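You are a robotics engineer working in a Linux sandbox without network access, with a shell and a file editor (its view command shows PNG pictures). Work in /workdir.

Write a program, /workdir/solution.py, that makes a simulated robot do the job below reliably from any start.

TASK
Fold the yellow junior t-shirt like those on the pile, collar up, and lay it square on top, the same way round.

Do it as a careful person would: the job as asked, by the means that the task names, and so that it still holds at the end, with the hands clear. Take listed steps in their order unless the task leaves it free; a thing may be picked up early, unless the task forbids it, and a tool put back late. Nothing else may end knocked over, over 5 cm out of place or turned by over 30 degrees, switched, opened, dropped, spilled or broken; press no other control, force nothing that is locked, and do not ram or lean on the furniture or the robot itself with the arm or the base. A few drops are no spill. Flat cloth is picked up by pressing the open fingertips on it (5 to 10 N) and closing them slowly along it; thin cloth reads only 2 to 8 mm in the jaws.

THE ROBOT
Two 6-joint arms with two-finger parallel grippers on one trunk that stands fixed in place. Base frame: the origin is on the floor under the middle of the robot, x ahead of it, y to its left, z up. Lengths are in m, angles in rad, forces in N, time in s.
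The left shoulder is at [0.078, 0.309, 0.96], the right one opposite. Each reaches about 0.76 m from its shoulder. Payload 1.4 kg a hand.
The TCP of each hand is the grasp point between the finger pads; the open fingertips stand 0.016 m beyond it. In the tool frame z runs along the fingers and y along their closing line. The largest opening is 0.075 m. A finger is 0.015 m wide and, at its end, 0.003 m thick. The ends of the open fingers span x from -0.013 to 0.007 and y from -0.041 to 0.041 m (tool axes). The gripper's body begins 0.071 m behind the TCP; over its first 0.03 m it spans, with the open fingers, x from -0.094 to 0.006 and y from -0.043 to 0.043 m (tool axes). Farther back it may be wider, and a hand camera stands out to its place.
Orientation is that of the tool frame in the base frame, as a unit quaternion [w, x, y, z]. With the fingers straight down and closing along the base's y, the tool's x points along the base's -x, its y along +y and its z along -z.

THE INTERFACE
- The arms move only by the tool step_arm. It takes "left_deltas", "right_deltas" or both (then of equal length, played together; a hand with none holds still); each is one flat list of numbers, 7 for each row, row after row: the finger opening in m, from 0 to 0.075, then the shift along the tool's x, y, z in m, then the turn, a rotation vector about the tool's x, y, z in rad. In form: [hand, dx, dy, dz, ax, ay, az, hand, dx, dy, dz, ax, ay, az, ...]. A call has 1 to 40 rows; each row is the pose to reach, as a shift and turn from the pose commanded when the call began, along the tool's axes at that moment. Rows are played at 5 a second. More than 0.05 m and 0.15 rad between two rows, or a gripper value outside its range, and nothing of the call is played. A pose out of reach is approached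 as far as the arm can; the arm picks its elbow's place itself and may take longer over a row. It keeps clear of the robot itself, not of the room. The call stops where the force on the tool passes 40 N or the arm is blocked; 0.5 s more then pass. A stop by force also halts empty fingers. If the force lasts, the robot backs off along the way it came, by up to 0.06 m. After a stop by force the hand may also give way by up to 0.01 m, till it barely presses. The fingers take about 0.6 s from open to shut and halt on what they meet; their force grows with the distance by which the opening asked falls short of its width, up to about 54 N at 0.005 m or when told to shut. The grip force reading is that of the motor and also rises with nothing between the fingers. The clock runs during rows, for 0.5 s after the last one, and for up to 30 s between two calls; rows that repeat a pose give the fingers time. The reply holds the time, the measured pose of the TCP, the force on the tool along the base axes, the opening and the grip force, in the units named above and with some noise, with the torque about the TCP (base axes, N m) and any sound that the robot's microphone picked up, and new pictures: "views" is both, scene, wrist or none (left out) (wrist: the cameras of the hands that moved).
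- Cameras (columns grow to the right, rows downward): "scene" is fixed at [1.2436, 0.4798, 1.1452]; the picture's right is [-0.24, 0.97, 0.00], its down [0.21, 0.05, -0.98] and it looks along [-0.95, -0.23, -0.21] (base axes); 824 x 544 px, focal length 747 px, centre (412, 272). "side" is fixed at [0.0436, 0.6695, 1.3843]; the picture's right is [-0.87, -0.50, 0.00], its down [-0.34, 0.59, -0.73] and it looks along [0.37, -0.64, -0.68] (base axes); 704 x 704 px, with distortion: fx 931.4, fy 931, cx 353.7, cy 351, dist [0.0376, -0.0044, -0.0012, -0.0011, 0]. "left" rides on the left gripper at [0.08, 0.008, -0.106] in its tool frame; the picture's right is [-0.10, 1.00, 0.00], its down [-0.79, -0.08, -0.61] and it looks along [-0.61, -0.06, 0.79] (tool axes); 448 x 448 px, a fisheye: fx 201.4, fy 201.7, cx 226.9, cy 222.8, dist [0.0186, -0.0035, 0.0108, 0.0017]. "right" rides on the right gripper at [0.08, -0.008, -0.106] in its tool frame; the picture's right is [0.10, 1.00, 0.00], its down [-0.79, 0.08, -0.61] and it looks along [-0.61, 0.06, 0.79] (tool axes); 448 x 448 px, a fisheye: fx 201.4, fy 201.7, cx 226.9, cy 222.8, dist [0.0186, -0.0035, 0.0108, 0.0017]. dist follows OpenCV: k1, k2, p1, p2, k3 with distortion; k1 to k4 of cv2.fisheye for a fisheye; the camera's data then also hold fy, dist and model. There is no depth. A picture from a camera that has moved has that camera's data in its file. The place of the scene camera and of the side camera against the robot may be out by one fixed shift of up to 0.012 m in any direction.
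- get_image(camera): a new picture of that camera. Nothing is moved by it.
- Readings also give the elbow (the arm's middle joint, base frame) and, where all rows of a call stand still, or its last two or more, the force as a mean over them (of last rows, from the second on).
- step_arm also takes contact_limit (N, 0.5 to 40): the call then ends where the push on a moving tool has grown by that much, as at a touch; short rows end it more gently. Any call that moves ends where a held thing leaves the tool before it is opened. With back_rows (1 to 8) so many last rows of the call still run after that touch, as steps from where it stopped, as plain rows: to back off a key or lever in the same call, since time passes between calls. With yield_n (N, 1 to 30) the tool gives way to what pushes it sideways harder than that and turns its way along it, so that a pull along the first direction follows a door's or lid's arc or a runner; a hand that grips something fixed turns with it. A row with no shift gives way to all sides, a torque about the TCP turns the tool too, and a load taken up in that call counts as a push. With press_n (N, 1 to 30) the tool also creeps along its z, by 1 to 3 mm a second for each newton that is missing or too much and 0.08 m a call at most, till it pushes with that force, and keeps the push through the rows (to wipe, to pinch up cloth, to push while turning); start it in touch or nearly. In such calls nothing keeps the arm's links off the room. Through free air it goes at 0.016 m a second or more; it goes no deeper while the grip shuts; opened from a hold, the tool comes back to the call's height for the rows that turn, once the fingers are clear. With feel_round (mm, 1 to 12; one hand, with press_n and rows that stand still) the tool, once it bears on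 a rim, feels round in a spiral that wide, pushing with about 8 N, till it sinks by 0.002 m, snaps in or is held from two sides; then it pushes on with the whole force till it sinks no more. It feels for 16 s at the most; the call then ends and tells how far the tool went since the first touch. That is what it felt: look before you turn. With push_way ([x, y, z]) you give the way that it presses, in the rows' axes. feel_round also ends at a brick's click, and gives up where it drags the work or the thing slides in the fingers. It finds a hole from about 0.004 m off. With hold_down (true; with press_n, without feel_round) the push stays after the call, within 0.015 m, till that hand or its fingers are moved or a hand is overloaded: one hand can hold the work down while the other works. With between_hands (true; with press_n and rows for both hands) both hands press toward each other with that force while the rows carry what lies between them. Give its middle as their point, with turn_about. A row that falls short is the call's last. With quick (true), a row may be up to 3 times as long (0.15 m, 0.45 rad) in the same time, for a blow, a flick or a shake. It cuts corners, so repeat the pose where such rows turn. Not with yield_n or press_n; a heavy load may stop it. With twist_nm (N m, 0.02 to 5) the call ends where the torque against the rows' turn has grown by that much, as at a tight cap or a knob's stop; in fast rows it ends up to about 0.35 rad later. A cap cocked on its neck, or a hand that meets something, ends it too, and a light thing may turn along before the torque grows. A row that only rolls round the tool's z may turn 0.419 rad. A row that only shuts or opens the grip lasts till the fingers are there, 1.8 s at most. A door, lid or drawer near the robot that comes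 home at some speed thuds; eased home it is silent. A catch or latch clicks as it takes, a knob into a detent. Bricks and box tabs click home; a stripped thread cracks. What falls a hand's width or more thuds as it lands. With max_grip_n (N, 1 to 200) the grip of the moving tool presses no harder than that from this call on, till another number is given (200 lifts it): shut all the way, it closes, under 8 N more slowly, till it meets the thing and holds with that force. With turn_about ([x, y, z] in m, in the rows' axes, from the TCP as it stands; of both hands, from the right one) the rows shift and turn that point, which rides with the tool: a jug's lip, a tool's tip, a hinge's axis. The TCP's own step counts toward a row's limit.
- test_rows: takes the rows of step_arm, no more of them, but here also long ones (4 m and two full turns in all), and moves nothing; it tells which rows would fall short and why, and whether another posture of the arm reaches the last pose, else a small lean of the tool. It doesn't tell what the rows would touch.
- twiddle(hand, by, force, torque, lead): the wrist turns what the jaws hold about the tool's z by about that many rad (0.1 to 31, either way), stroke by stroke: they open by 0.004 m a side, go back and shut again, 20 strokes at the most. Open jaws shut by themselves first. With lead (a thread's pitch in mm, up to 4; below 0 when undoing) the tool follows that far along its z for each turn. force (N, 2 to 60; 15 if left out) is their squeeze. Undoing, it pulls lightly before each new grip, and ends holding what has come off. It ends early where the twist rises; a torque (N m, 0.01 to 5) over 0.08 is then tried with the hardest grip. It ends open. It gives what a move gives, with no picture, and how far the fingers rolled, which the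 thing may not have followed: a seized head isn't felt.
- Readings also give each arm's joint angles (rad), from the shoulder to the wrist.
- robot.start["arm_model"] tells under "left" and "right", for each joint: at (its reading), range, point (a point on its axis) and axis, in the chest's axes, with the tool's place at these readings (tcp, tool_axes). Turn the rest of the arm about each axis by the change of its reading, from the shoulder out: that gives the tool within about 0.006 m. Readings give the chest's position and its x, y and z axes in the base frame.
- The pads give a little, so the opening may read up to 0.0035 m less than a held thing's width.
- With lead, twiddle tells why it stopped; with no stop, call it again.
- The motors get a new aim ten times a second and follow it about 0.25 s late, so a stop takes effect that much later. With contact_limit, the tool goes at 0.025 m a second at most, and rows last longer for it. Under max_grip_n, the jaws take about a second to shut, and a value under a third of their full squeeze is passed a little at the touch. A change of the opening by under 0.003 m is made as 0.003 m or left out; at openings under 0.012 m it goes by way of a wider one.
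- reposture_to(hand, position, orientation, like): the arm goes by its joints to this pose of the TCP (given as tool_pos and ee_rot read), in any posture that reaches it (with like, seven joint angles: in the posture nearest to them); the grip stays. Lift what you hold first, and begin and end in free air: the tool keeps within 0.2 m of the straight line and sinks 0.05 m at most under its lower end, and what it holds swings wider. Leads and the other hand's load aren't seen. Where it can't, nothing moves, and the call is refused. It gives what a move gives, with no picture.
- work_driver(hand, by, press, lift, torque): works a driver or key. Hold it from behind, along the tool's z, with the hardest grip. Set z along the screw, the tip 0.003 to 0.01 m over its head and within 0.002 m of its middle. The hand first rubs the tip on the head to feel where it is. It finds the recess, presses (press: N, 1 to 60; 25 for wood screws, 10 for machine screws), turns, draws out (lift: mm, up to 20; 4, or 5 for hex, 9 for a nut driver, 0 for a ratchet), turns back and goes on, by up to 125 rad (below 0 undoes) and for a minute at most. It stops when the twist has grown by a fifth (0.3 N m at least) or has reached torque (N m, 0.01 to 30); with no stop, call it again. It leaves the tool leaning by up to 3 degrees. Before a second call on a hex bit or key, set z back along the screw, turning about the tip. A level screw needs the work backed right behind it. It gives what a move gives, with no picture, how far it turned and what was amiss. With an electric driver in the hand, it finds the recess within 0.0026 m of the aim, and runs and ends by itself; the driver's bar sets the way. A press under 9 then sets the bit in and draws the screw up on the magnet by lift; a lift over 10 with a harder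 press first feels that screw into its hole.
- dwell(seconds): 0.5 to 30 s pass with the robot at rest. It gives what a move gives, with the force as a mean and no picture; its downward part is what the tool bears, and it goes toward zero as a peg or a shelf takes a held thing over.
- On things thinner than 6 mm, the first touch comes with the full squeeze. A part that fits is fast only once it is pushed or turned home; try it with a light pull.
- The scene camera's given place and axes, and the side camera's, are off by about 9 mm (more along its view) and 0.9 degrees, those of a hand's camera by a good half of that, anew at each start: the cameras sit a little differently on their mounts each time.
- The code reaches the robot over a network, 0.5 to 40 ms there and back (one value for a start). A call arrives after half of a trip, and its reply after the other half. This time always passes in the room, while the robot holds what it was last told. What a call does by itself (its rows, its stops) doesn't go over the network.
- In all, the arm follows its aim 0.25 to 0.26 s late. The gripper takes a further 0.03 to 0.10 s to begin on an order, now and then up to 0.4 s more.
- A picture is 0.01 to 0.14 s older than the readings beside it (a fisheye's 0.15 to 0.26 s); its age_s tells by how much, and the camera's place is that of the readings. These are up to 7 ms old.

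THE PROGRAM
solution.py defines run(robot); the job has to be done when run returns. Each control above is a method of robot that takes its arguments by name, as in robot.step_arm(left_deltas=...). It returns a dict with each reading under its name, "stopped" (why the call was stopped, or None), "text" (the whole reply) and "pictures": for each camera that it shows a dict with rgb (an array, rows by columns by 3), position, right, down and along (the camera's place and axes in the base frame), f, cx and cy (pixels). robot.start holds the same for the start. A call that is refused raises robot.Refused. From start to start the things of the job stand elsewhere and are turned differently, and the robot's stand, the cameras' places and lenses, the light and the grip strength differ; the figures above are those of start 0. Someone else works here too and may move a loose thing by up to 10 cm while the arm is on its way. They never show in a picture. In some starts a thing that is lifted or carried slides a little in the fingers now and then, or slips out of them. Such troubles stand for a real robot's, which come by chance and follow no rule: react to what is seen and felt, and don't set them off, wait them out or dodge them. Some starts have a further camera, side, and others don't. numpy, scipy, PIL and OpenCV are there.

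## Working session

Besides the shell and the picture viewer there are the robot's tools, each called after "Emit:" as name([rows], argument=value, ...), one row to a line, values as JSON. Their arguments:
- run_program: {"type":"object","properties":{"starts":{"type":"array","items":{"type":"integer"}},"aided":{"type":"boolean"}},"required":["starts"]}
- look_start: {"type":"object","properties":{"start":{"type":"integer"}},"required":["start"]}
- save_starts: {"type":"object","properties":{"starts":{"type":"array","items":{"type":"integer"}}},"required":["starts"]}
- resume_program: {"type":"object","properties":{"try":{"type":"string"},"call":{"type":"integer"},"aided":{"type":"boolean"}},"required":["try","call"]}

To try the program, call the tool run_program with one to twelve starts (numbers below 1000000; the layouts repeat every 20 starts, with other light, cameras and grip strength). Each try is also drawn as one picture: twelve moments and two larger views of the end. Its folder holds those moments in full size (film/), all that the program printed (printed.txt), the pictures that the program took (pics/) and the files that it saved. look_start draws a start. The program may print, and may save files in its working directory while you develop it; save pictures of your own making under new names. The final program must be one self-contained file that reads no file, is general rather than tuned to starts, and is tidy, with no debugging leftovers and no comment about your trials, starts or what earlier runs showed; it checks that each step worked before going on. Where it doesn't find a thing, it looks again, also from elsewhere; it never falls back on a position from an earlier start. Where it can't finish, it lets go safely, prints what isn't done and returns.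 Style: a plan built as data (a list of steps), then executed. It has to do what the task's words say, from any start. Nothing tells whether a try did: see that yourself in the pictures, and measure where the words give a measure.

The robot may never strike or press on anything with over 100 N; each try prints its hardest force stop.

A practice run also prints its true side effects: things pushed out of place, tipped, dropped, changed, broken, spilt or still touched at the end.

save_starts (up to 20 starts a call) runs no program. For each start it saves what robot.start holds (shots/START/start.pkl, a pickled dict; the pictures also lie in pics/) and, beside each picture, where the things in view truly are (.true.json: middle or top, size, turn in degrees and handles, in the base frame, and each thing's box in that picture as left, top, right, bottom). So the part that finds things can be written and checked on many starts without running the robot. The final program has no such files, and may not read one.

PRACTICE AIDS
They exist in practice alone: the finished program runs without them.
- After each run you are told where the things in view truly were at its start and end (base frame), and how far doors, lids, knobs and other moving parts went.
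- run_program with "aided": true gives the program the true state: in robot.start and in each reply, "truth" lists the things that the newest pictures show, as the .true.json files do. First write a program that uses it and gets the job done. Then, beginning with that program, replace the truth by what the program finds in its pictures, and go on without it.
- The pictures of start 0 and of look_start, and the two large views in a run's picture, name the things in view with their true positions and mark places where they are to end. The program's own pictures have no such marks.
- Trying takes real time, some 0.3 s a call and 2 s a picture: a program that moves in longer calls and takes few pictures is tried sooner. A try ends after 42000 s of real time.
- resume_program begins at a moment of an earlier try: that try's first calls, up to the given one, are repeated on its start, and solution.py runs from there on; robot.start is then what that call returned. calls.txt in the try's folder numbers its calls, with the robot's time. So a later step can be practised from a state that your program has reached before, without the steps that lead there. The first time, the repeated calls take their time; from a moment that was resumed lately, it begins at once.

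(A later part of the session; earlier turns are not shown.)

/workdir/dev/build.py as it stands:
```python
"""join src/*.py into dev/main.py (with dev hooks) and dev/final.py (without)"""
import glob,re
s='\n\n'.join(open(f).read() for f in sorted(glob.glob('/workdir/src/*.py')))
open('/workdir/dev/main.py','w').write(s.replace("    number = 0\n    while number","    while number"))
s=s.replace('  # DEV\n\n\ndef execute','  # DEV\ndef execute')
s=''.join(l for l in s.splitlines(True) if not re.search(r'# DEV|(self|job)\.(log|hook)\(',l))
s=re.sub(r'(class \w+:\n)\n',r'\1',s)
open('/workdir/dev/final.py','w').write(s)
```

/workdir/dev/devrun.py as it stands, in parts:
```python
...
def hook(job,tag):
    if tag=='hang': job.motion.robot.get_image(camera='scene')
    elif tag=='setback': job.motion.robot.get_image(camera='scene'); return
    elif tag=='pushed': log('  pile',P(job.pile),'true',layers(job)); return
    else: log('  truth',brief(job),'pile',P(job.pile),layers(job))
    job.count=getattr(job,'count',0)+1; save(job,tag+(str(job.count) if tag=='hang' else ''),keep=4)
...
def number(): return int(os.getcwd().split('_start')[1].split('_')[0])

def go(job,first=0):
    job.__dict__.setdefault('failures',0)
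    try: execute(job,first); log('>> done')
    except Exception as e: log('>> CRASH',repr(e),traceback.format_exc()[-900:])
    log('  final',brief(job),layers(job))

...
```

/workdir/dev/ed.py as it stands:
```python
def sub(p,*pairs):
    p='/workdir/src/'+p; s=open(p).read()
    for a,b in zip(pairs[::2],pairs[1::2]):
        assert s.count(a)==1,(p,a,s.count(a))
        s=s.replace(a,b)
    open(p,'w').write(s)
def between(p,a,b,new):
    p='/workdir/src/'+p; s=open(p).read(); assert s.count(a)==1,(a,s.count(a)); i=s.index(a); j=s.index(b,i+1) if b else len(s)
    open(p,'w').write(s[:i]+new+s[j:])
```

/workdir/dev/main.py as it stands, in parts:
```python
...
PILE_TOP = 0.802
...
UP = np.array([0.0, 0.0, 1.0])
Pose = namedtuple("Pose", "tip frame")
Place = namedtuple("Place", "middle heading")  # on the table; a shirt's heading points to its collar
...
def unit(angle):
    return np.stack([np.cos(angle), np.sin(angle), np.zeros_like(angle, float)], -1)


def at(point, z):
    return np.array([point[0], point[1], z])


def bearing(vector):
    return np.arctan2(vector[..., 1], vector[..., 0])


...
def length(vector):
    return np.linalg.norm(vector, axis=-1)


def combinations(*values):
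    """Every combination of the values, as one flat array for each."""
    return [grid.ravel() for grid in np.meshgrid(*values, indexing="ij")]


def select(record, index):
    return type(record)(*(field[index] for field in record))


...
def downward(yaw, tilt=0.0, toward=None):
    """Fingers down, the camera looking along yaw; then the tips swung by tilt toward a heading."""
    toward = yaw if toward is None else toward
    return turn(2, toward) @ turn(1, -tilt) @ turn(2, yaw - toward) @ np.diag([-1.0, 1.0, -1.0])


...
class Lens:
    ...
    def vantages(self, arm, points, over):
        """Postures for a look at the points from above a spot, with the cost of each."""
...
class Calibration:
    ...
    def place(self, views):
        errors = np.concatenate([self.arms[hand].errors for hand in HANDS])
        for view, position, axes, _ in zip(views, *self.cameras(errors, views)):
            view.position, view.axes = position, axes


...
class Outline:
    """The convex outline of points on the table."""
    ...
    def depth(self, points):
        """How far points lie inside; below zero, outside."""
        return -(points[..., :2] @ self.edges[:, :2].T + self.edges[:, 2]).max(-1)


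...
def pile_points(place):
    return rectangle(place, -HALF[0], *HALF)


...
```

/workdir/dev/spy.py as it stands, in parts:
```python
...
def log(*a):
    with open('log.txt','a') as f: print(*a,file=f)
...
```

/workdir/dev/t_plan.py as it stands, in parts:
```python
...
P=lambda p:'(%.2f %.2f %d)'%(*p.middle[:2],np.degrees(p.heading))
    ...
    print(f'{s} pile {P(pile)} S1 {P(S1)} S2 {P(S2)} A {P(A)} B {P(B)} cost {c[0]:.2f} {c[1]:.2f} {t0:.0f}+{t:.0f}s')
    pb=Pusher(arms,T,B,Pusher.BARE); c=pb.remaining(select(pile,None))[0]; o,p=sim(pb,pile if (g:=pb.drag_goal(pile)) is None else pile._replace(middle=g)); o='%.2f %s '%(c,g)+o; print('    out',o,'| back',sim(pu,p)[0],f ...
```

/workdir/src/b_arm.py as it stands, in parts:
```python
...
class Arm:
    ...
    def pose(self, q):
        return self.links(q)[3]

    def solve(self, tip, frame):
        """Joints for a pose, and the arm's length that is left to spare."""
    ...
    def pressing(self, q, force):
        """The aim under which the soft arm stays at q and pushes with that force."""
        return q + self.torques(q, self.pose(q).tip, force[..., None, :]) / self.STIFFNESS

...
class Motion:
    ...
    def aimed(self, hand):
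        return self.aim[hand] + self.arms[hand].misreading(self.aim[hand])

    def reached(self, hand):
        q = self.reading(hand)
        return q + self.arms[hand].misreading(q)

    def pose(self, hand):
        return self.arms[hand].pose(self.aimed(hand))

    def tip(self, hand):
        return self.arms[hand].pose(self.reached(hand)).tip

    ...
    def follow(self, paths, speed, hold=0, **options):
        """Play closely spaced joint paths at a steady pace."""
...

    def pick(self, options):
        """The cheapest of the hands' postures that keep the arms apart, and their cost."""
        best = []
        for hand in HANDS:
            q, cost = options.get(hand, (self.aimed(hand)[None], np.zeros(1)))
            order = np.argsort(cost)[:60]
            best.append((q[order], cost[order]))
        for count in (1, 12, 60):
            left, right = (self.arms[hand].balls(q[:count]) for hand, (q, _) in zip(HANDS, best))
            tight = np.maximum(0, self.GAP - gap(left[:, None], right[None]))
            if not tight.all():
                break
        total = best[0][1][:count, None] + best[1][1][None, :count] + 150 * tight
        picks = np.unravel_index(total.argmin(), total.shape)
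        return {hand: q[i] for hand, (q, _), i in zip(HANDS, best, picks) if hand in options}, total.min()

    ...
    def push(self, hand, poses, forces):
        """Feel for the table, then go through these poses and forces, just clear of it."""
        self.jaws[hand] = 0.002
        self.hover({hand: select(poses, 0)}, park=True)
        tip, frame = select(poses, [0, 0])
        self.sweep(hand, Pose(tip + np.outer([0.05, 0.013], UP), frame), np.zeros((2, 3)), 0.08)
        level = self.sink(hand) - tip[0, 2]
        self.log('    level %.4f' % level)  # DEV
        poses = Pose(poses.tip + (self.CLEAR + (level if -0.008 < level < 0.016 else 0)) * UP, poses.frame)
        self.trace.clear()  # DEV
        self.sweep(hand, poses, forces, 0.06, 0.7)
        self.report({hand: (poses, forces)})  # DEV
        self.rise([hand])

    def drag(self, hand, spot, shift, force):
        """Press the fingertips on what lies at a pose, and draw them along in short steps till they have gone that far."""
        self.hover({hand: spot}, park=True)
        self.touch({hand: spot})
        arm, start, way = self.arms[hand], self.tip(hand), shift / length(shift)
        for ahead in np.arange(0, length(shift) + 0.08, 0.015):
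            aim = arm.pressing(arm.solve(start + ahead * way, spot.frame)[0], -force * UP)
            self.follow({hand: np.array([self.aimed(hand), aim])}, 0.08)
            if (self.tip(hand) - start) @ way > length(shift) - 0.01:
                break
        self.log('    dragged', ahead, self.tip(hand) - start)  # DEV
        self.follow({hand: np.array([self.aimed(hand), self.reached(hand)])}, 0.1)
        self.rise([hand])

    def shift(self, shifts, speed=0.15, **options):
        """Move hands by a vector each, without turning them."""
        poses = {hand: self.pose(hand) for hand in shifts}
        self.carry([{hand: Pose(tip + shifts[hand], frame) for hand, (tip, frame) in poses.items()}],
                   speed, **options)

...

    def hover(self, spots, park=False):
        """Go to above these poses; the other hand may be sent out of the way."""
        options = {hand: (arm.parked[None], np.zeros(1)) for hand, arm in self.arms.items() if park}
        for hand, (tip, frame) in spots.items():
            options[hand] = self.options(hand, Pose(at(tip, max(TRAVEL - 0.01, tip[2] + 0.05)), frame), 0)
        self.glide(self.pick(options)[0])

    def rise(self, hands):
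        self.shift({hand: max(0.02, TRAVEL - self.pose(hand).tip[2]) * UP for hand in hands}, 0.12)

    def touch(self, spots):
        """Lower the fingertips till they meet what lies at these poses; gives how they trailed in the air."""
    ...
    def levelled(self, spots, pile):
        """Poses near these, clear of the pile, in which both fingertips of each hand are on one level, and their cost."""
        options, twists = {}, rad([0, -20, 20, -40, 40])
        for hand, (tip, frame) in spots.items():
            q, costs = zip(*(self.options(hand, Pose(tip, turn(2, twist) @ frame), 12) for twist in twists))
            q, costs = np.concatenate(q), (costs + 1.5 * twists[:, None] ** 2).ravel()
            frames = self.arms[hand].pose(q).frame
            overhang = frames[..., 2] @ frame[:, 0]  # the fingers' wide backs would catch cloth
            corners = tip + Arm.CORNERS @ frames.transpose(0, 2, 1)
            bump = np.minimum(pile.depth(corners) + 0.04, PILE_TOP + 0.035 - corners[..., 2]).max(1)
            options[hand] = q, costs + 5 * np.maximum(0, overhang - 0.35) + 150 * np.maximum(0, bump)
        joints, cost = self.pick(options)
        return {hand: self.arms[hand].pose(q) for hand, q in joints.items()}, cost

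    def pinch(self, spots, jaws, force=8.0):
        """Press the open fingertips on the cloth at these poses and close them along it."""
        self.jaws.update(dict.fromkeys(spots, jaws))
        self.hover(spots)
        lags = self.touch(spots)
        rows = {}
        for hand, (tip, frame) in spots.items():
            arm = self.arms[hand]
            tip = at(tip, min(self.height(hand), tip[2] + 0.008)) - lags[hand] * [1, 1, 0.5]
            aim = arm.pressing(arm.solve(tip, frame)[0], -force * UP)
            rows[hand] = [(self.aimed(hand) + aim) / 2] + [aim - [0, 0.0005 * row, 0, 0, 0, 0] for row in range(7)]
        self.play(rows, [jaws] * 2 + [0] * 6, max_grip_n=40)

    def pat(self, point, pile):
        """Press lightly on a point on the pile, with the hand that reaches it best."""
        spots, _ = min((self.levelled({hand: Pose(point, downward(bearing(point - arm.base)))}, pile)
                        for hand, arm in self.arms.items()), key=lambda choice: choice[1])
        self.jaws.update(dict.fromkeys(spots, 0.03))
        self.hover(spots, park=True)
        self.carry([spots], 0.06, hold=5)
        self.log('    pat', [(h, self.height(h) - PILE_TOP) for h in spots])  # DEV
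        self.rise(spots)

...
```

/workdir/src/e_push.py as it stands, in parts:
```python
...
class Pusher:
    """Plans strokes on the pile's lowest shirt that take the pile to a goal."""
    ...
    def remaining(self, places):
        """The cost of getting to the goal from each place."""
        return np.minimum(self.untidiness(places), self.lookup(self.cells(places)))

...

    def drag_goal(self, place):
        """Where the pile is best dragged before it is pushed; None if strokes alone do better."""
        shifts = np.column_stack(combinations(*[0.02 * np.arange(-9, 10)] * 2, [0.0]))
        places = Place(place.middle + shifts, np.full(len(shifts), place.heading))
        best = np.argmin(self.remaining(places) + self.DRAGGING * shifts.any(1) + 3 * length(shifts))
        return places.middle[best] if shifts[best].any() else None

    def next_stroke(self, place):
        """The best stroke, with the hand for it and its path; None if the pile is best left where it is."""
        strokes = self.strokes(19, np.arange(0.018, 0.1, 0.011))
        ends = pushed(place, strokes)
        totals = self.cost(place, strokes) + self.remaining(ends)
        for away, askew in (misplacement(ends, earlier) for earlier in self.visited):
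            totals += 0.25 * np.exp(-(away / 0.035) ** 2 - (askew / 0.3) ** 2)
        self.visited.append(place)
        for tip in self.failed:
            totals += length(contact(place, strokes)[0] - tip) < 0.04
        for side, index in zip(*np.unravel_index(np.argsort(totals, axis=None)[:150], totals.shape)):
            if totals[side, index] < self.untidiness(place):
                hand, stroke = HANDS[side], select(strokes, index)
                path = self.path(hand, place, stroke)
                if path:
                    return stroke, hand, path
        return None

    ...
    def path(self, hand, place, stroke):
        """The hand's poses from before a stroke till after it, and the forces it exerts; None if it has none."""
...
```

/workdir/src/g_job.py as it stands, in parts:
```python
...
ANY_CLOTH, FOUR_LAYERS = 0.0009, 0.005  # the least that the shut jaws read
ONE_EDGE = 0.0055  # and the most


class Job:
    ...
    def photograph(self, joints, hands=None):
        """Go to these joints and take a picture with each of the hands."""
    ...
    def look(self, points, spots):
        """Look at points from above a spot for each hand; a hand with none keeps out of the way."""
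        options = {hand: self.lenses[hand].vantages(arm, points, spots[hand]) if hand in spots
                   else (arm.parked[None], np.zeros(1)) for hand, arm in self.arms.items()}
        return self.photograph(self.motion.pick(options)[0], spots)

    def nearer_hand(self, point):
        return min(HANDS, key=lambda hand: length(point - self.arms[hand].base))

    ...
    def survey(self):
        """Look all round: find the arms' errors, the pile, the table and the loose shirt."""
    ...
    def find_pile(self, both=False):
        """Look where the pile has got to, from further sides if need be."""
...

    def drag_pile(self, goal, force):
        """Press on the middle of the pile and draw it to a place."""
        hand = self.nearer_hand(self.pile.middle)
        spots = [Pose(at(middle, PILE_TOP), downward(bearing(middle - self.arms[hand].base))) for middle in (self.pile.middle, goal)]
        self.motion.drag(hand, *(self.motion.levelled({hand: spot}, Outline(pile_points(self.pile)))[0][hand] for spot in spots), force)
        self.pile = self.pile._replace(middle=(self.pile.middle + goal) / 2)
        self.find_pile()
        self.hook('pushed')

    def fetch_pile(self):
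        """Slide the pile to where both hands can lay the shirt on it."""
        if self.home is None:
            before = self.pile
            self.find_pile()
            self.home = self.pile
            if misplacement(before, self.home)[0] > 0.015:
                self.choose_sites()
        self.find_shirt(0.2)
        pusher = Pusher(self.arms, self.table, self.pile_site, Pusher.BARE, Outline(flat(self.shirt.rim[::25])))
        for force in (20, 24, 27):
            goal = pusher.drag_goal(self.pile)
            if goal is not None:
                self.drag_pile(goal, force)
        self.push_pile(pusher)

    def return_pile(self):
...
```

```bash
cd /workdir; grep step_arm runs/093_start146/log.txt | sed -n '11,32p' | cut -c1-120; echo; grep step_arm runs/092_start13/log.txt | sed -n '11,24p' | cut -c1-120; tail -5 runs/093_start6/log.txt | cut -c1-330; ls runs/093_start146/film
```

```text
  [11] step_arm t=52.9 real=2 rows=13 stop=None l:[0.655, 0.029, 0.915] F[4, -2, 1] g0.0749 r:[0.355, -0.418, 0.973] F[2
  [12] step_arm t=54.2 real=1 rows=4 stop=None l:[0.655, 0.029, 0.858] F[-6, 3, 0] g0.0749
  [13] step_arm t=55.6 real=1 rows=4 stop=None l:[0.657, 0.028, 0.825] F[2, -1, 2] g0.0749
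  [14] step_arm t=56.3 real=1 rows=1 stop=None l:[0.66, 0.026, 0.823] F[6, -2, 4] g0.0749
  [15] step_arm t=58.7 real=6 rows=9 stop=None l:[0.668, 0.019, 0.809] F[-2, 1, 14] g0.0749
  [16] step_arm t=59.9 real=2 rows=2 stop=None l:[0.656, 0.024, 0.809] F[3, -1, 14] g0.0749
  [17] step_arm t=60.6 real=1 rows=1 stop=None l:[0.64, 0.032, 0.809] F[3, -2, 14] g0.0749
  [18] step_arm t=61.4 real=2 rows=1 stop=None l:[0.627, 0.038, 0.809] F[3, -2, 13] g0.0749
  [19] step_arm t=62.1 real=5 rows=1 stop=None l:[0.613, 0.045, 0.81] F[1, -2, 13] g0.0749
  [20] step_arm t=64.0 real=16 rows=7 stop=None l:[0.62, 0.042, 0.82] F[1, -1, 2] g0.0749
  [21] step_arm t=65.6 real=5 rows=5 stop=None l:[0.611, 0.047, 0.901] F[0, 0, -2] g0.0749
  [22] step_arm t=69.2 real=3 rows=15 stop=None l:[0.69, 0.006, 0.994] F[-7, 5, -1] g0.0147 r:[0.354, -0.418, 0.973] F[2
  [23] step_arm t=72.4 real=2 rows=13 stop=None l:[0.654, 0.026, 0.914] F[-3, 1, 0] g0.0745 r:[0.353, -0.418, 0.973] F[2
  [24] step_arm t=73.8 real=1 rows=4 stop=None l:[0.655, 0.025, 0.855] F[-6, 3, 0] g0.0745
  [25] step_arm t=75.0 real=1 rows=3 stop=None l:[0.658, 0.026, 0.828] F[0, -1, 2] g0.0745
  [26] step_arm t=77.5 real=5 rows=10 stop=None l:[0.653, 0.028, 0.81] F[-2, 1, 17] g0.0745
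  [27] step_arm t=78.2 real=1 rows=1 stop=None l:[0.651, 0.02, 0.81] F[2, -1, 14] g0.0745
  [28] step_arm t=79.0 real=1 rows=1 stop=None l:[0.64, 0.002, 0.81] F[4, -1, 14] g0.0745
  [29] step_arm t=79.8 real=1 rows=1 stop=None l:[0.631, -0.006, 0.81] F[5, -2, 13] g0.0745
  [30] step_arm t=80.5 real=1 rows=1 stop=None l:[0.618, -0.017, 0.81] F[3, -2, 13] g0.0745
  [31] step_arm t=82.6 real=4 rows=8 stop=None l:[0.623, -0.019, 0.82] F[-6, 4, 3] g0.0745
  [32] step_arm t=84.2 real=2 rows=5 stop=None l:[0.619, -0.016, 0.902] F[-7, 4, -2] g0.0745

  [11] step_arm t=51.3 real=2 rows=13 stop=None l:[0.352, 0.417, 0.97] F[4, 1, 1] g0.0147 r:[0.498, -0.156, 0.911] F[-7,
  [12] step_arm t=52.6 real=1 rows=4 stop=None r:[0.499, -0.156, 0.856] F[-7, -1, -1] g0.0746
  [13] step_arm t=53.8 real=1 rows=3 stop=None r:[0.501, -0.155, 0.824] F[-9, -4, 0] g0.0746
  [14] step_arm t=54.5 real=1 rows=1 stop=None r:[0.502, -0.156, 0.82] F[1, 1, 1] g0.0746
  [15] step_arm t=55.2 real=2 rows=1 stop=None r:[0.503, -0.155, 0.816] F[6, 1, 4] g0.0746
  [16] step_arm t=56.9 real=5 rows=5 stop=None r:[0.501, -0.155, 0.81] F[-3, -1, 18] g0.0746
  [17] step_arm t=57.8 real=3 rows=2 stop=None r:[0.499, -0.156, 0.81] F[6, 2, 19] g0.0746
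  [18] step_arm t=58.5 real=2 rows=1 stop=None r:[0.496, -0.157, 0.808] F[6, 2, 19] g0.0746
  [19] step_arm t=59.3 real=2 rows=1 stop=None r:[0.494, -0.157, 0.808] F[8, 3, 17] g0.0746
  [20] step_arm t=60.0 real=2 rows=1 stop=None r:[0.493, -0.158, 0.808] F[8, 4, 17] g0.0746
  [21] step_arm t=60.7 real=2 rows=1 stop=None r:[0.492, -0.158, 0.807] F[10, 3, 14] g0.0746
  [22] step_arm t=61.4 real=2 rows=1 stop=None r:[0.475, -0.163, 0.808] F[8, 2, 14] g0.0746
  [23] step_arm t=62.2 real=1 rows=1 stop=None r:[0.462, -0.169, 0.808] F[10, 4, 14] g0.0746
  [24] step_arm t=63.7 real=3 rows=5 stop=None r:[0.468, -0.165, 0.812] F[-1, 0, 3] g0.0746
  [12] step_arm t=54.6 real=1 rows=4 stop=None r:[0.689, 0.004, 0.846] F[0, 0, 1] g0.075
  [13] step_arm t=56.0 real=2 rows=4 stop=None r:[0.688, 0.006, 0.812] F[-3, -2, 2] g0.075
  [14] step_arm t=58.9 real=7 rows=12 stop=None r:[0.686, 0.004, 0.797] F[-3, -1, 17] g0.075
  [15] step_arm t=60.2 real=3 rows=1 stop=stopped in row 1 (right hand): the arm was blocked (hand on something outside); the commanded pose is now the measured one r:[0.676, 0.006, 0.811] F[-3, -2, 4] g0.075
V Setback('a move ended early (stopped in row 1 (right hand): the arm was blocked (hand on something outside); the commanded pose is now the measured one)')
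00_0s.png
01_6s.png
02_22s.png
03_33s.png
04_50s.png
05_61s.png
06_69s.png
07_80s.png
08_88s.png
09_94s.png
10_107s.png
11_107s.png
```

```bash
cd /workdir/dev; cat > /tmp/e1.py <<'EOF'
from ed import *
between('b_arm.py','    def drag(self','    def shift(self','''    def drag(self, hand, spot, way, distance, force):
        """Press the closed fingertips on what lies at a pose, and draw them along in short steps, ever harder till they move."""
        self.jaws[hand] = 0.002
        self.hover({hand: spot}, park=True)
        self.touch({hand: spot})
        arm, start, gone, pull = self.arms[hand], self.tip(hand), -0.01, 0.0
        while gone < distance - 0.008 and pull < 1.3 * force:
            aim = arm.pressing(arm.solve(start + (gone + 0.01) * way, spot.frame)[0], pull * way - force * UP)
            self.follow({hand: np.array([self.aimed(hand), aim])}, 0.08)
            before, gone = gone, (self.tip(hand) - start) @ way
            pull += gone - before < 0.006
        self.log('    dragged', pull, self.tip(hand) - start)  # DEV
        self.follow({hand: np.array([self.aimed(hand), self.reached(hand)])}, 0.1)
        self.rise([hand])

''')
between('g_job.py','    def drag_pile(self','    def fetch_pile(self','''    def drag_pile(self, goal):
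        """Press on the pile as near to its middle as steep fingers reach, and draw it a little way toward a point."""
        hand, top = self.nearer_hand(self.pile.middle), Outline(pile_points(self.pile))
        outward, way = self.pile.middle - at(self.arms[hand].base, 0), unit(bearing(goal - self.pile.middle))
        point = at(self.pile.middle - max(0, 1 - STEEP / length(outward)) * outward, PILE_TOP)
        distances = np.arange(0.02, 0.07, 0.005)
        distances = distances[top.depth(point + np.outer(distances, way)) > 0.022]  # fingers that slip stay on the pile
        if len(distances):
            distance = min(distances[-1], length(goal - self.pile.middle))
            spots, _ = self.motion.levelled({hand: Pose(point, downward(bearing(outward)))}, top)
            self.log('    drag', hand, distance, np.degrees(np.arccos(-spots[hand].frame[2, 2])))
            self.motion.drag(hand, spots[hand], way, distance, PRESS)
            self.pile = self.pile._replace(middle=self.pile.middle + distance * way)
            self.find_pile()
            self.hook('pushed')

''')
sub('g_job.py','''        for force in (20, 24, 27):
            goal = pusher.drag_goal(self.pile)
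            if goal is not None:
                self.drag_pile(goal, force)
''','''        goal = pusher.drag_goal(self.pile)
        for _ in range(5):
            if length(goal - self.pile.middle) > 0.025:
                self.drag_pile(goal)
''','''ONE_EDGE = 0.0055  # and the most
''','''ONE_EDGE = 0.0055  # and the most
STEEP, PRESS = 0.62, 8.0  # to drag the pile: how far from the arm's base the fingertips still grip it, and their force
''')
between('e_push.py','    def drag_goal(self','    def next_stroke(self','''    def drag_goal(self, place):
        """Where the pile is best drawn in to before it is pushed; that is where it is if strokes alone do better."""
        shifts = 0.02 * np.column_stack(combinations(np.arange(-9, 1), np.arange(-6, 7), [0]))
        shifts = shifts[abs(shifts[:, 1]) <= -shifts[:, 0]]
        places = Place(place.middle + shifts, np.full(len(shifts), place.heading))
        return places.middle[np.argmin(self.remaining(places) + self.DRAGGING * shifts.any(1) + 3 * length(shifts))]

''')
s=open('t_plan.py').read()
s=s.replace("pile if (g:=pb.drag_goal(pile)) is None else pile._replace(middle=g))","pile._replace(middle=(g:=pb.drag_goal(pile))))")
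open('t_plan.py','w').write(s)
EOF
PYTHONPATH=. python3 /tmp/e1.py && python3 build.py; grep -n "class Outline" -A14 ../src/*.py | cut -c1-170
cat > ../solution.py <<'EOF'
import sys; sys.path.insert(0,'/workdir/dev')
from devrun import *
def run(robot):
    main.PRESS=(8.,10.,6.5)[number()//20%3]
    job,_=start(robot); job.survey(); job.find_pile(); hook(job,'pushed'); log('site',P(job.pile_site))
    pu=Pusher(job.arms,job.table,job.pile_site,Pusher.BARE); g=pu.drag_goal(job.pile); log('   DRAG',main.PRESS,g)
    try:
        for _ in range(4):
            if length(g-job.pile.middle)>.025: job.drag_pile(g)
    except Setback as e: log(repr(e)); return
EOF
```

```text
../src/d_find.py:27:class Outline:
../src/d_find.py-28-    """The convex outline of points on the table."""
../src/d_find.py-29-
../src/d_find.py-30-    def __init__(self, points):
../src/d_find.py-31-        self.edges = ConvexHull(np.asarray(points)[:, :2]).equations
../src/d_find.py-32-
../src/d_find.py-33-    def depth(self, points):
../src/d_find.py-34-        """How far points lie inside; below zero, outside."""
../src/d_find.py-35-        return -(points[..., :2] @ self.edges[:, :2].T + self.edges[:, 2]).max(-1)
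../src/d_find.py-36-
../src/d_find.py-37-
../src/d_find.py-38-def find_table(views, pile):
../src/d_find.py-39-    """The table top: the rectangle round the area about the shirts that looks smooth from all sides."""
../src/d_find.py-40-    plot = Plot(pile, 1.0, 0.005)
../src/d_find.py-41-    logs = plot.seen(views, [np.log(view.rgb.mean(-1) + 8) for view in views], TABLE)
```

Emit:
run_program(starts=[6,26,46,4,24,44], aided=true)

```text
start 6: the program ran to its end; ended at 113 s after 60 calls; force stops 0; side effects: junior pile was pushed out of place; picture: runs/094_start6/film.png
truly, at the start (base frame, m): yellow junior t-shirt middle [0.441, 0.092, 0.77], its own corners (two of the hem, then the upper outer ends) [[0.41, 0.074, 0.742], [0.457, 0.073, 0.742], [0.513, 0.035, 0.741], [0.395, 0.176, 0.741]], the middle of its top edge [0.491, 0.134, 0.741], 21% lying open
truly, at the end (base frame, m): yellow junior t-shirt middle [0.441, 0.092, 0.77], its own corners (two of the hem, then the upper outer ends) [[0.41, 0.074, 0.742], [0.457, 0.073, 0.742], [0.513, 0.035, 0.741], [0.395, 0.176, 0.741]], the middle of its top edge [0.491, 0.134, 0.741], 21% lying open; folded yellow t-shirt middle [0.588, -0.063, 0.792], turned -32.0 degrees; folded yellow t-shirt middle [0.587, -0.059, 0.771], turned -31.0 degrees; folded yellow t-shirt middle [0.595, -0.055, 0.75], turned -34.0 degrees

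start 26: the program ran to its end; ended at 119 s after 65 calls; force stops 0; side effects: junior pile was pushed out of place; picture: runs/094_start26/film.png
truly, at the start (base frame, m): yellow junior t-shirt middle [0.441, 0.092, 0.77], its own corners (two of the hem, then the upper outer ends) [[0.41, 0.074, 0.742], [0.457, 0.073, 0.742], [0.513, 0.035, 0.741], [0.395, 0.176, 0.741]], the middle of its top edge [0.491, 0.134, 0.741], 21% lying open
truly, at the end (base frame, m): yellow junior t-shirt middle [0.441, 0.092, 0.77], its own corners (two of the hem, then the upper outer ends) [[0.41, 0.074, 0.742], [0.457, 0.073, 0.742], [0.513, 0.035, 0.741], [0.395, 0.176, 0.741]], the middle of its top edge [0.491, 0.134, 0.741], 21% lying open; folded yellow t-shirt middle [0.582, -0.063, 0.792], turned -40.0 degrees; folded yellow t-shirt middle [0.582, -0.058, 0.771], turned -39.0 degrees; folded yellow t-shirt middle [0.592, -0.058, 0.75], turned -42.0 degrees

start 46: the program ran to its end; ended at 125 s after 67 calls; force stops 0; side effects: junior pile was pushed out of place; picture: runs/094_start46/film.png
truly, at the start (base frame, m): yellow junior t-shirt middle [0.441, 0.092, 0.77], its own corners (two of the hem, then the upper outer ends) [[0.41, 0.074, 0.742], [0.457, 0.073, 0.742], [0.513, 0.035, 0.741], [0.395, 0.176, 0.741]], the middle of its top edge [0.491, 0.134, 0.741], 21% lying open
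truly, at the end (base frame, m): yellow junior t-shirt middle [0.441, 0.092, 0.77], its own corners (two of the hem, then the upper outer ends) [[0.41, 0.074, 0.742], [0.457, 0.073, 0.742], [0.513, 0.035, 0.741], [0.395, 0.176, 0.741]], the middle of its top edge [0.491, 0.134, 0.741], 21% lying open; folded yellow t-shirt middle [0.619, -0.03, 0.792], turned -34.0 degrees; folded yellow t-shirt middle [0.617, -0.026, 0.771], turned -33.0 degrees; folded yellow t-shirt middle [0.625, -0.023, 0.75], turned -36.0 degrees

start 4: the program ran to its end; ended at 119 s after 70 calls; force stops 0; side effects: junior pile was pushed out of place; picture: runs/094_start4/film.png
truly, at the start (base frame, m): yellow junior t-shirt middle [0.45, 0.074, 0.77], its own corners (two of the hem, then the upper outer ends) [[0.423, 0.049, 0.742], [0.469, 0.059, 0.742], [0.532, 0.033, 0.741], [0.387, 0.146, 0.741]], the middle of its top edge [0.49, 0.125, 0.741], 20% lying open
truly, at the end (base frame, m): yellow junior t-shirt middle [0.45, 0.074, 0.77], its own corners (two of the hem, then the upper outer ends) [[0.423, 0.049, 0.742], [0.469, 0.059, 0.742], [0.532, 0.033, 0.741], [0.387, 0.146, 0.741]], the middle of its top edge [0.49, 0.125, 0.741], 20% lying open; folded yellow t-shirt middle [0.596, -0.096, 0.792], turned -37.0 degrees; folded yellow t-shirt middle [0.595, -0.092, 0.771], turned -36.0 degrees; folded yellow t-shirt middle [0.606, -0.09, 0.75], turned -39.0 degrees

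start 24: the program ran to its end; ended at 122 s after 74 calls; force stops 0; side effects: junior pile was pushed out of place; picture: runs/094_start24/film.png
truly, at the start (base frame, m): yellow junior t-shirt middle [0.45, 0.074, 0.77], its own corners (two of the hem, then the upper outer ends) [[0.423, 0.049, 0.742], [0.469, 0.059, 0.742], [0.532, 0.033, 0.741], [0.387, 0.146, 0.741]], the middle of its top edge [0.49, 0.125, 0.741], 20% lying open
truly, at the end (base frame, m): yellow junior t-shirt middle [0.45, 0.074, 0.77], its own corners (two of the hem, then the upper outer ends) [[0.423, 0.049, 0.742], [0.469, 0.059, 0.742], [0.532, 0.033, 0.741], [0.387, 0.146, 0.741]], the middle of its top edge [0.49, 0.125, 0.741], 20% lying open; folded yellow t-shirt middle [0.596, -0.095, 0.792], turned -38.0 degrees; folded yellow t-shirt middle [0.595, -0.091, 0.771], turned -37.0 degrees; folded yellow t-shirt middle [0.605, -0.091, 0.75], turned -40.0 degrees

start 44: the program ran to its end; ended at 92 s after 48 calls; force stops 0; side effects: junior pile was pushed out of place; picture: runs/094_start44/film.png
truly, at the start (base frame, m): yellow junior t-shirt middle [0.45, 0.074, 0.77], its own corners (two of the hem, then the upper outer ends) [[0.423, 0.049, 0.742], [0.469, 0.059, 0.742], [0.532, 0.033, 0.741], [0.387, 0.146, 0.741]], the middle of its top edge [0.49, 0.125, 0.741], 20% lying open
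truly, at the end (base frame, m): yellow junior t-shirt middle [0.45, 0.074, 0.77], its own corners (two of the hem, then the upper outer ends) [[0.423, 0.049, 0.742], [0.469, 0.059, 0.742], [0.532, 0.033, 0.741], [0.387, 0.146, 0.741]], the middle of its top edge [0.49, 0.125, 0.741], 20% lying open; folded yellow t-shirt middle [0.6, -0.108, 0.792], turned -38.0 degrees; folded yellow t-shirt middle [0.598, -0.104, 0.771], turned -37.0 degrees; folded yellow t-shirt middle [0.608, -0.103, 0.75], turned -39.0 degrees
```

```bash
cd /workdir; for s in 6 26 46 4 24 44; do echo == $s; grep "drag\|DRAG\|^  pile\|Setback" runs/094_start$s/log.txt | sed 's/0\././g' | cut -c1-130; done
```

```text
== 6
  pile (.693 .016 32) true (.692 .012 31) (.694 .006 33) (.701 .006 30)
   DRAG 8.0 [ .573 -.064  .   ]
    drag left .05 36.00000000000001
    dragged 4.0 [-.031 -.031 -.012]
  pile (.674 .002 42) true (.672 -.001 42) (.673 -.003 43) (.682 -.005 40)
    drag left .06500000000000002 36.0
    dragged 4.0 [-.05  -.044 -.01 ]
  pile (.634 -.022 53) true (.634 -.026 54) (.631 -.022 55) (.640 -.020 53)
    drag right .06500000000000002 36.00000000000001
    dragged 1.0 [-.051 -.042 -.012]
  pile (.587 -.060 57) true (.588 -.063 58) (.587 -.059 59) (.595 -.055 56)
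== 26
  pile (.693 .015 32) true (.692 .012 31) (.694 .006 33) (.701 .006 30)
   DRAG 1.0 [ .573 -.065  .   ]
    drag left .05 36.00000000000002
    dragged 5.0 [-.029 -.035 -.01 ]
  pile (.675 -.006 40) true (.673 -.008 40) (.675 -.011 41) (.685 -.013 38)
    drag left .06500000000000002 36.00000000000002
    dragged 5.0 [-.051 -.046 -.009]
  pile (.633 -.039 46) true (.633 -.041 47) (.633 -.038 48) (.642 -.039 46)
    drag right .06500000000000002 36.00000000000001
    dragged 12.0 [-.059 -.024 -.014]
  pile (.582 -.061 49) true (.582 -.063 50) (.582 -.058 51) (.592 -.058 48)
== 46
  pile (.697 .012 31) true (.692 .012 31) (.694 .006 33) (.701 .006 30)
   DRAG 6.5 [ .557 -.068  .   ]
    drag left .045000000000000005 36.0
    dragged 3.0 [-.039 -.029 -.012]
  pile (.666 .005 43) true (.666 .002 43) (.665 .001 44) (.675 .000 42)
    drag left .06500000000000002 5.11985634456665
    dragged 1.0 [-.054 -.046 -.007]
  pile (.665 .005 44) true (.665 .002 43) (.665 .001 44) (.675 .000 42)
    drag left .06500000000000002 36.00000000000001
    dragged 3.0 [-.048 -.039 -.011]
  pile (.629 -.022 55) true (.629 -.024 55) (.627 -.020 56) (.635 -.018 53)
    drag right .06500000000000002 36.0
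    dragged 9.0 [-.013 -.012 -.009]
  pile (.618 -.027 56) true (.619 -.030 56) (.617 -.026 57) (.625 -.023 54)
== 4
  pile (.687 -.085 50) true (.689 -.090 50) (.686 -.086 52) (.696 -.086 49)
   DRAG 8.0 [ .587 -.105  .   ]
    drag right .06500000000000002 36.00000000000001
    dragged 1.0 [-.057 -.005 -.011]
  pile (.637 -.093 51) true (.639 -.097 51) (.637 -.093 52) (.647 -.093 50)
    drag right .051122592520425274 31.99999999999999
    dragged 11.0 [-.023 -.001 -.01 ]
  pile (.623 -.103 52) true (.623 -.101 52) (.621 -.097 53) (.631 -.096 50)
    drag right .035788432555061395 27.999999999999996
    dragged 1.0 [-.034  .006 -.01 ]
  pile (.596 -.097 53) true (.596 -.096 53) (.595 -.092 54) (.606 -.090 51)
== 24
  pile (.687 -.086 49) true (.689 -.090 50) (.686 -.086 52) (.696 -.086 49)
   DRAG 1.0 [ .587 -.106  .   ]
    drag right .06500000000000002 36.00000000000001
    dragged 12.0 [-.07  -.005 -.014]
  pile (.625 -.095 50) true (.627 -.097 51) (.625 -.093 52) (.635 -.092 50)
    drag right .0398856833279025 27.999999999999996
    dragged 13.0 [-.013  .    -.01 ]
  pile (.623 -.103 51) true (.621 -.098 51) (.620 -.094 52) (.630 -.094 50)
    drag right .03585129690453135 27.999999999999996
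    dragged 1.0 [-.032  .004 -.012]
  pile (.597 -.100 52) true (.596 -.095 52) (.595 -.091 53) (.605 -.091 50)
== 44
  pile (.686 -.085 50) true (.689 -.090 50) (.686 -.086 52) (.696 -.086 49)
   DRAG 6.5 [ .586 -.105  .   ]
    drag right .06500000000000002 36.00000000000001
    dragged 8.0 [-.064 -.007 -.01 ]
  pile (.627 -.095 51) true (.631 -.099 51) (.629 -.095 52) (.639 -.095 50)
    drag right .04234216803575741 27.999999999999982
    dragged 5.0 [-.039 -.007 -.014]
  pile (.599 -.110 52) true (.600 -.108 52) (.598 -.104 53) (.608 -.103 51)
```

```bash
cd /workdir/dev; cat > /tmp/e1.py <<'EOF'
from ed import *
sub('b_arm.py','and pull < 1.3 * force:','and pull < 17:',
'''        options, twists = {}, rad([0, -20, 20, -40, 40])
''','''        options, twists = self.parking(), rad([0, -20, 20, -40, 40])
''',
'''        return {hand: self.arms[hand].pose(q) for hand, q in joints.items()}, cost
''','''        return {hand: self.arms[hand].pose(joints[hand]) for hand in spots}, cost
''',
'''    def hover(self, spots, park=False):
        """Go to above these poses; the other hand may be sent out of the way."""
        options = {hand: (arm.parked[None], np.zeros(1)) for hand, arm in self.arms.items() if park}
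''','''    def hover(self, spots):
        """Go to above these poses; a hand with none goes out of the way."""
        options = self.parking()
''',
'''    def pick(self, options):''','''    def parking(self):
        """The one posture of each hand that is out of the way."""
        return {hand: (arm.parked[None], np.zeros(1)) for hand, arm in self.arms.items()}

    def pick(self, options):''',
'self.hover({hand: select(poses, 0)}, park=True)','self.hover({hand: select(poses, 0)})',
'self.hover({hand: spot}, park=True)','self.hover({hand: spot})','self.hover(spots, park=True)','self.hover(spots)')
sub('g_job.py','''        options = {hand: self.lenses[hand].vantages(arm, points, spots[hand]) if hand in spots
                   else (arm.parked[None], np.zeros(1)) for hand, arm in self.arms.items()}
        return self.photograph(self.motion.pick(options)[0], spots)
''','''        options = {hand: self.lenses[hand].vantages(self.arms[hand], points, spot) for hand, spot in spots.items()}
        return self.photograph(self.motion.pick({**self.motion.parking(), **options})[0], spots)
''','for _ in range(5):\n            if length(goal','for _ in range(6):\n            if length(goal')
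EOF
PYTHONPATH=. python3 /tmp/e1.py && python3 build.py; grep -n "hover(" ../src/*.py | cut -c1-120
cat > ../solution.py <<'EOF'
import sys; sys.path.insert(0,'/workdir/dev')
from devrun import *
def run(robot):
    job,_=start(robot); go(job)
EOF
rm -rf src_095; cp -r ../src src_095
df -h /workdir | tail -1
```

```text
../src/b_arm.py:317:        self.hover({hand: select(poses, 0)})
../src/b_arm.py:331:        self.hover({hand: spot})
../src/b_arm.py:380:    def hover(self, spots):
../src/b_arm.py:420:        self.hover(spots)
../src/b_arm.py:435:        self.hover(spots)
/dev/vda        252G   18G   64G  22% /
```

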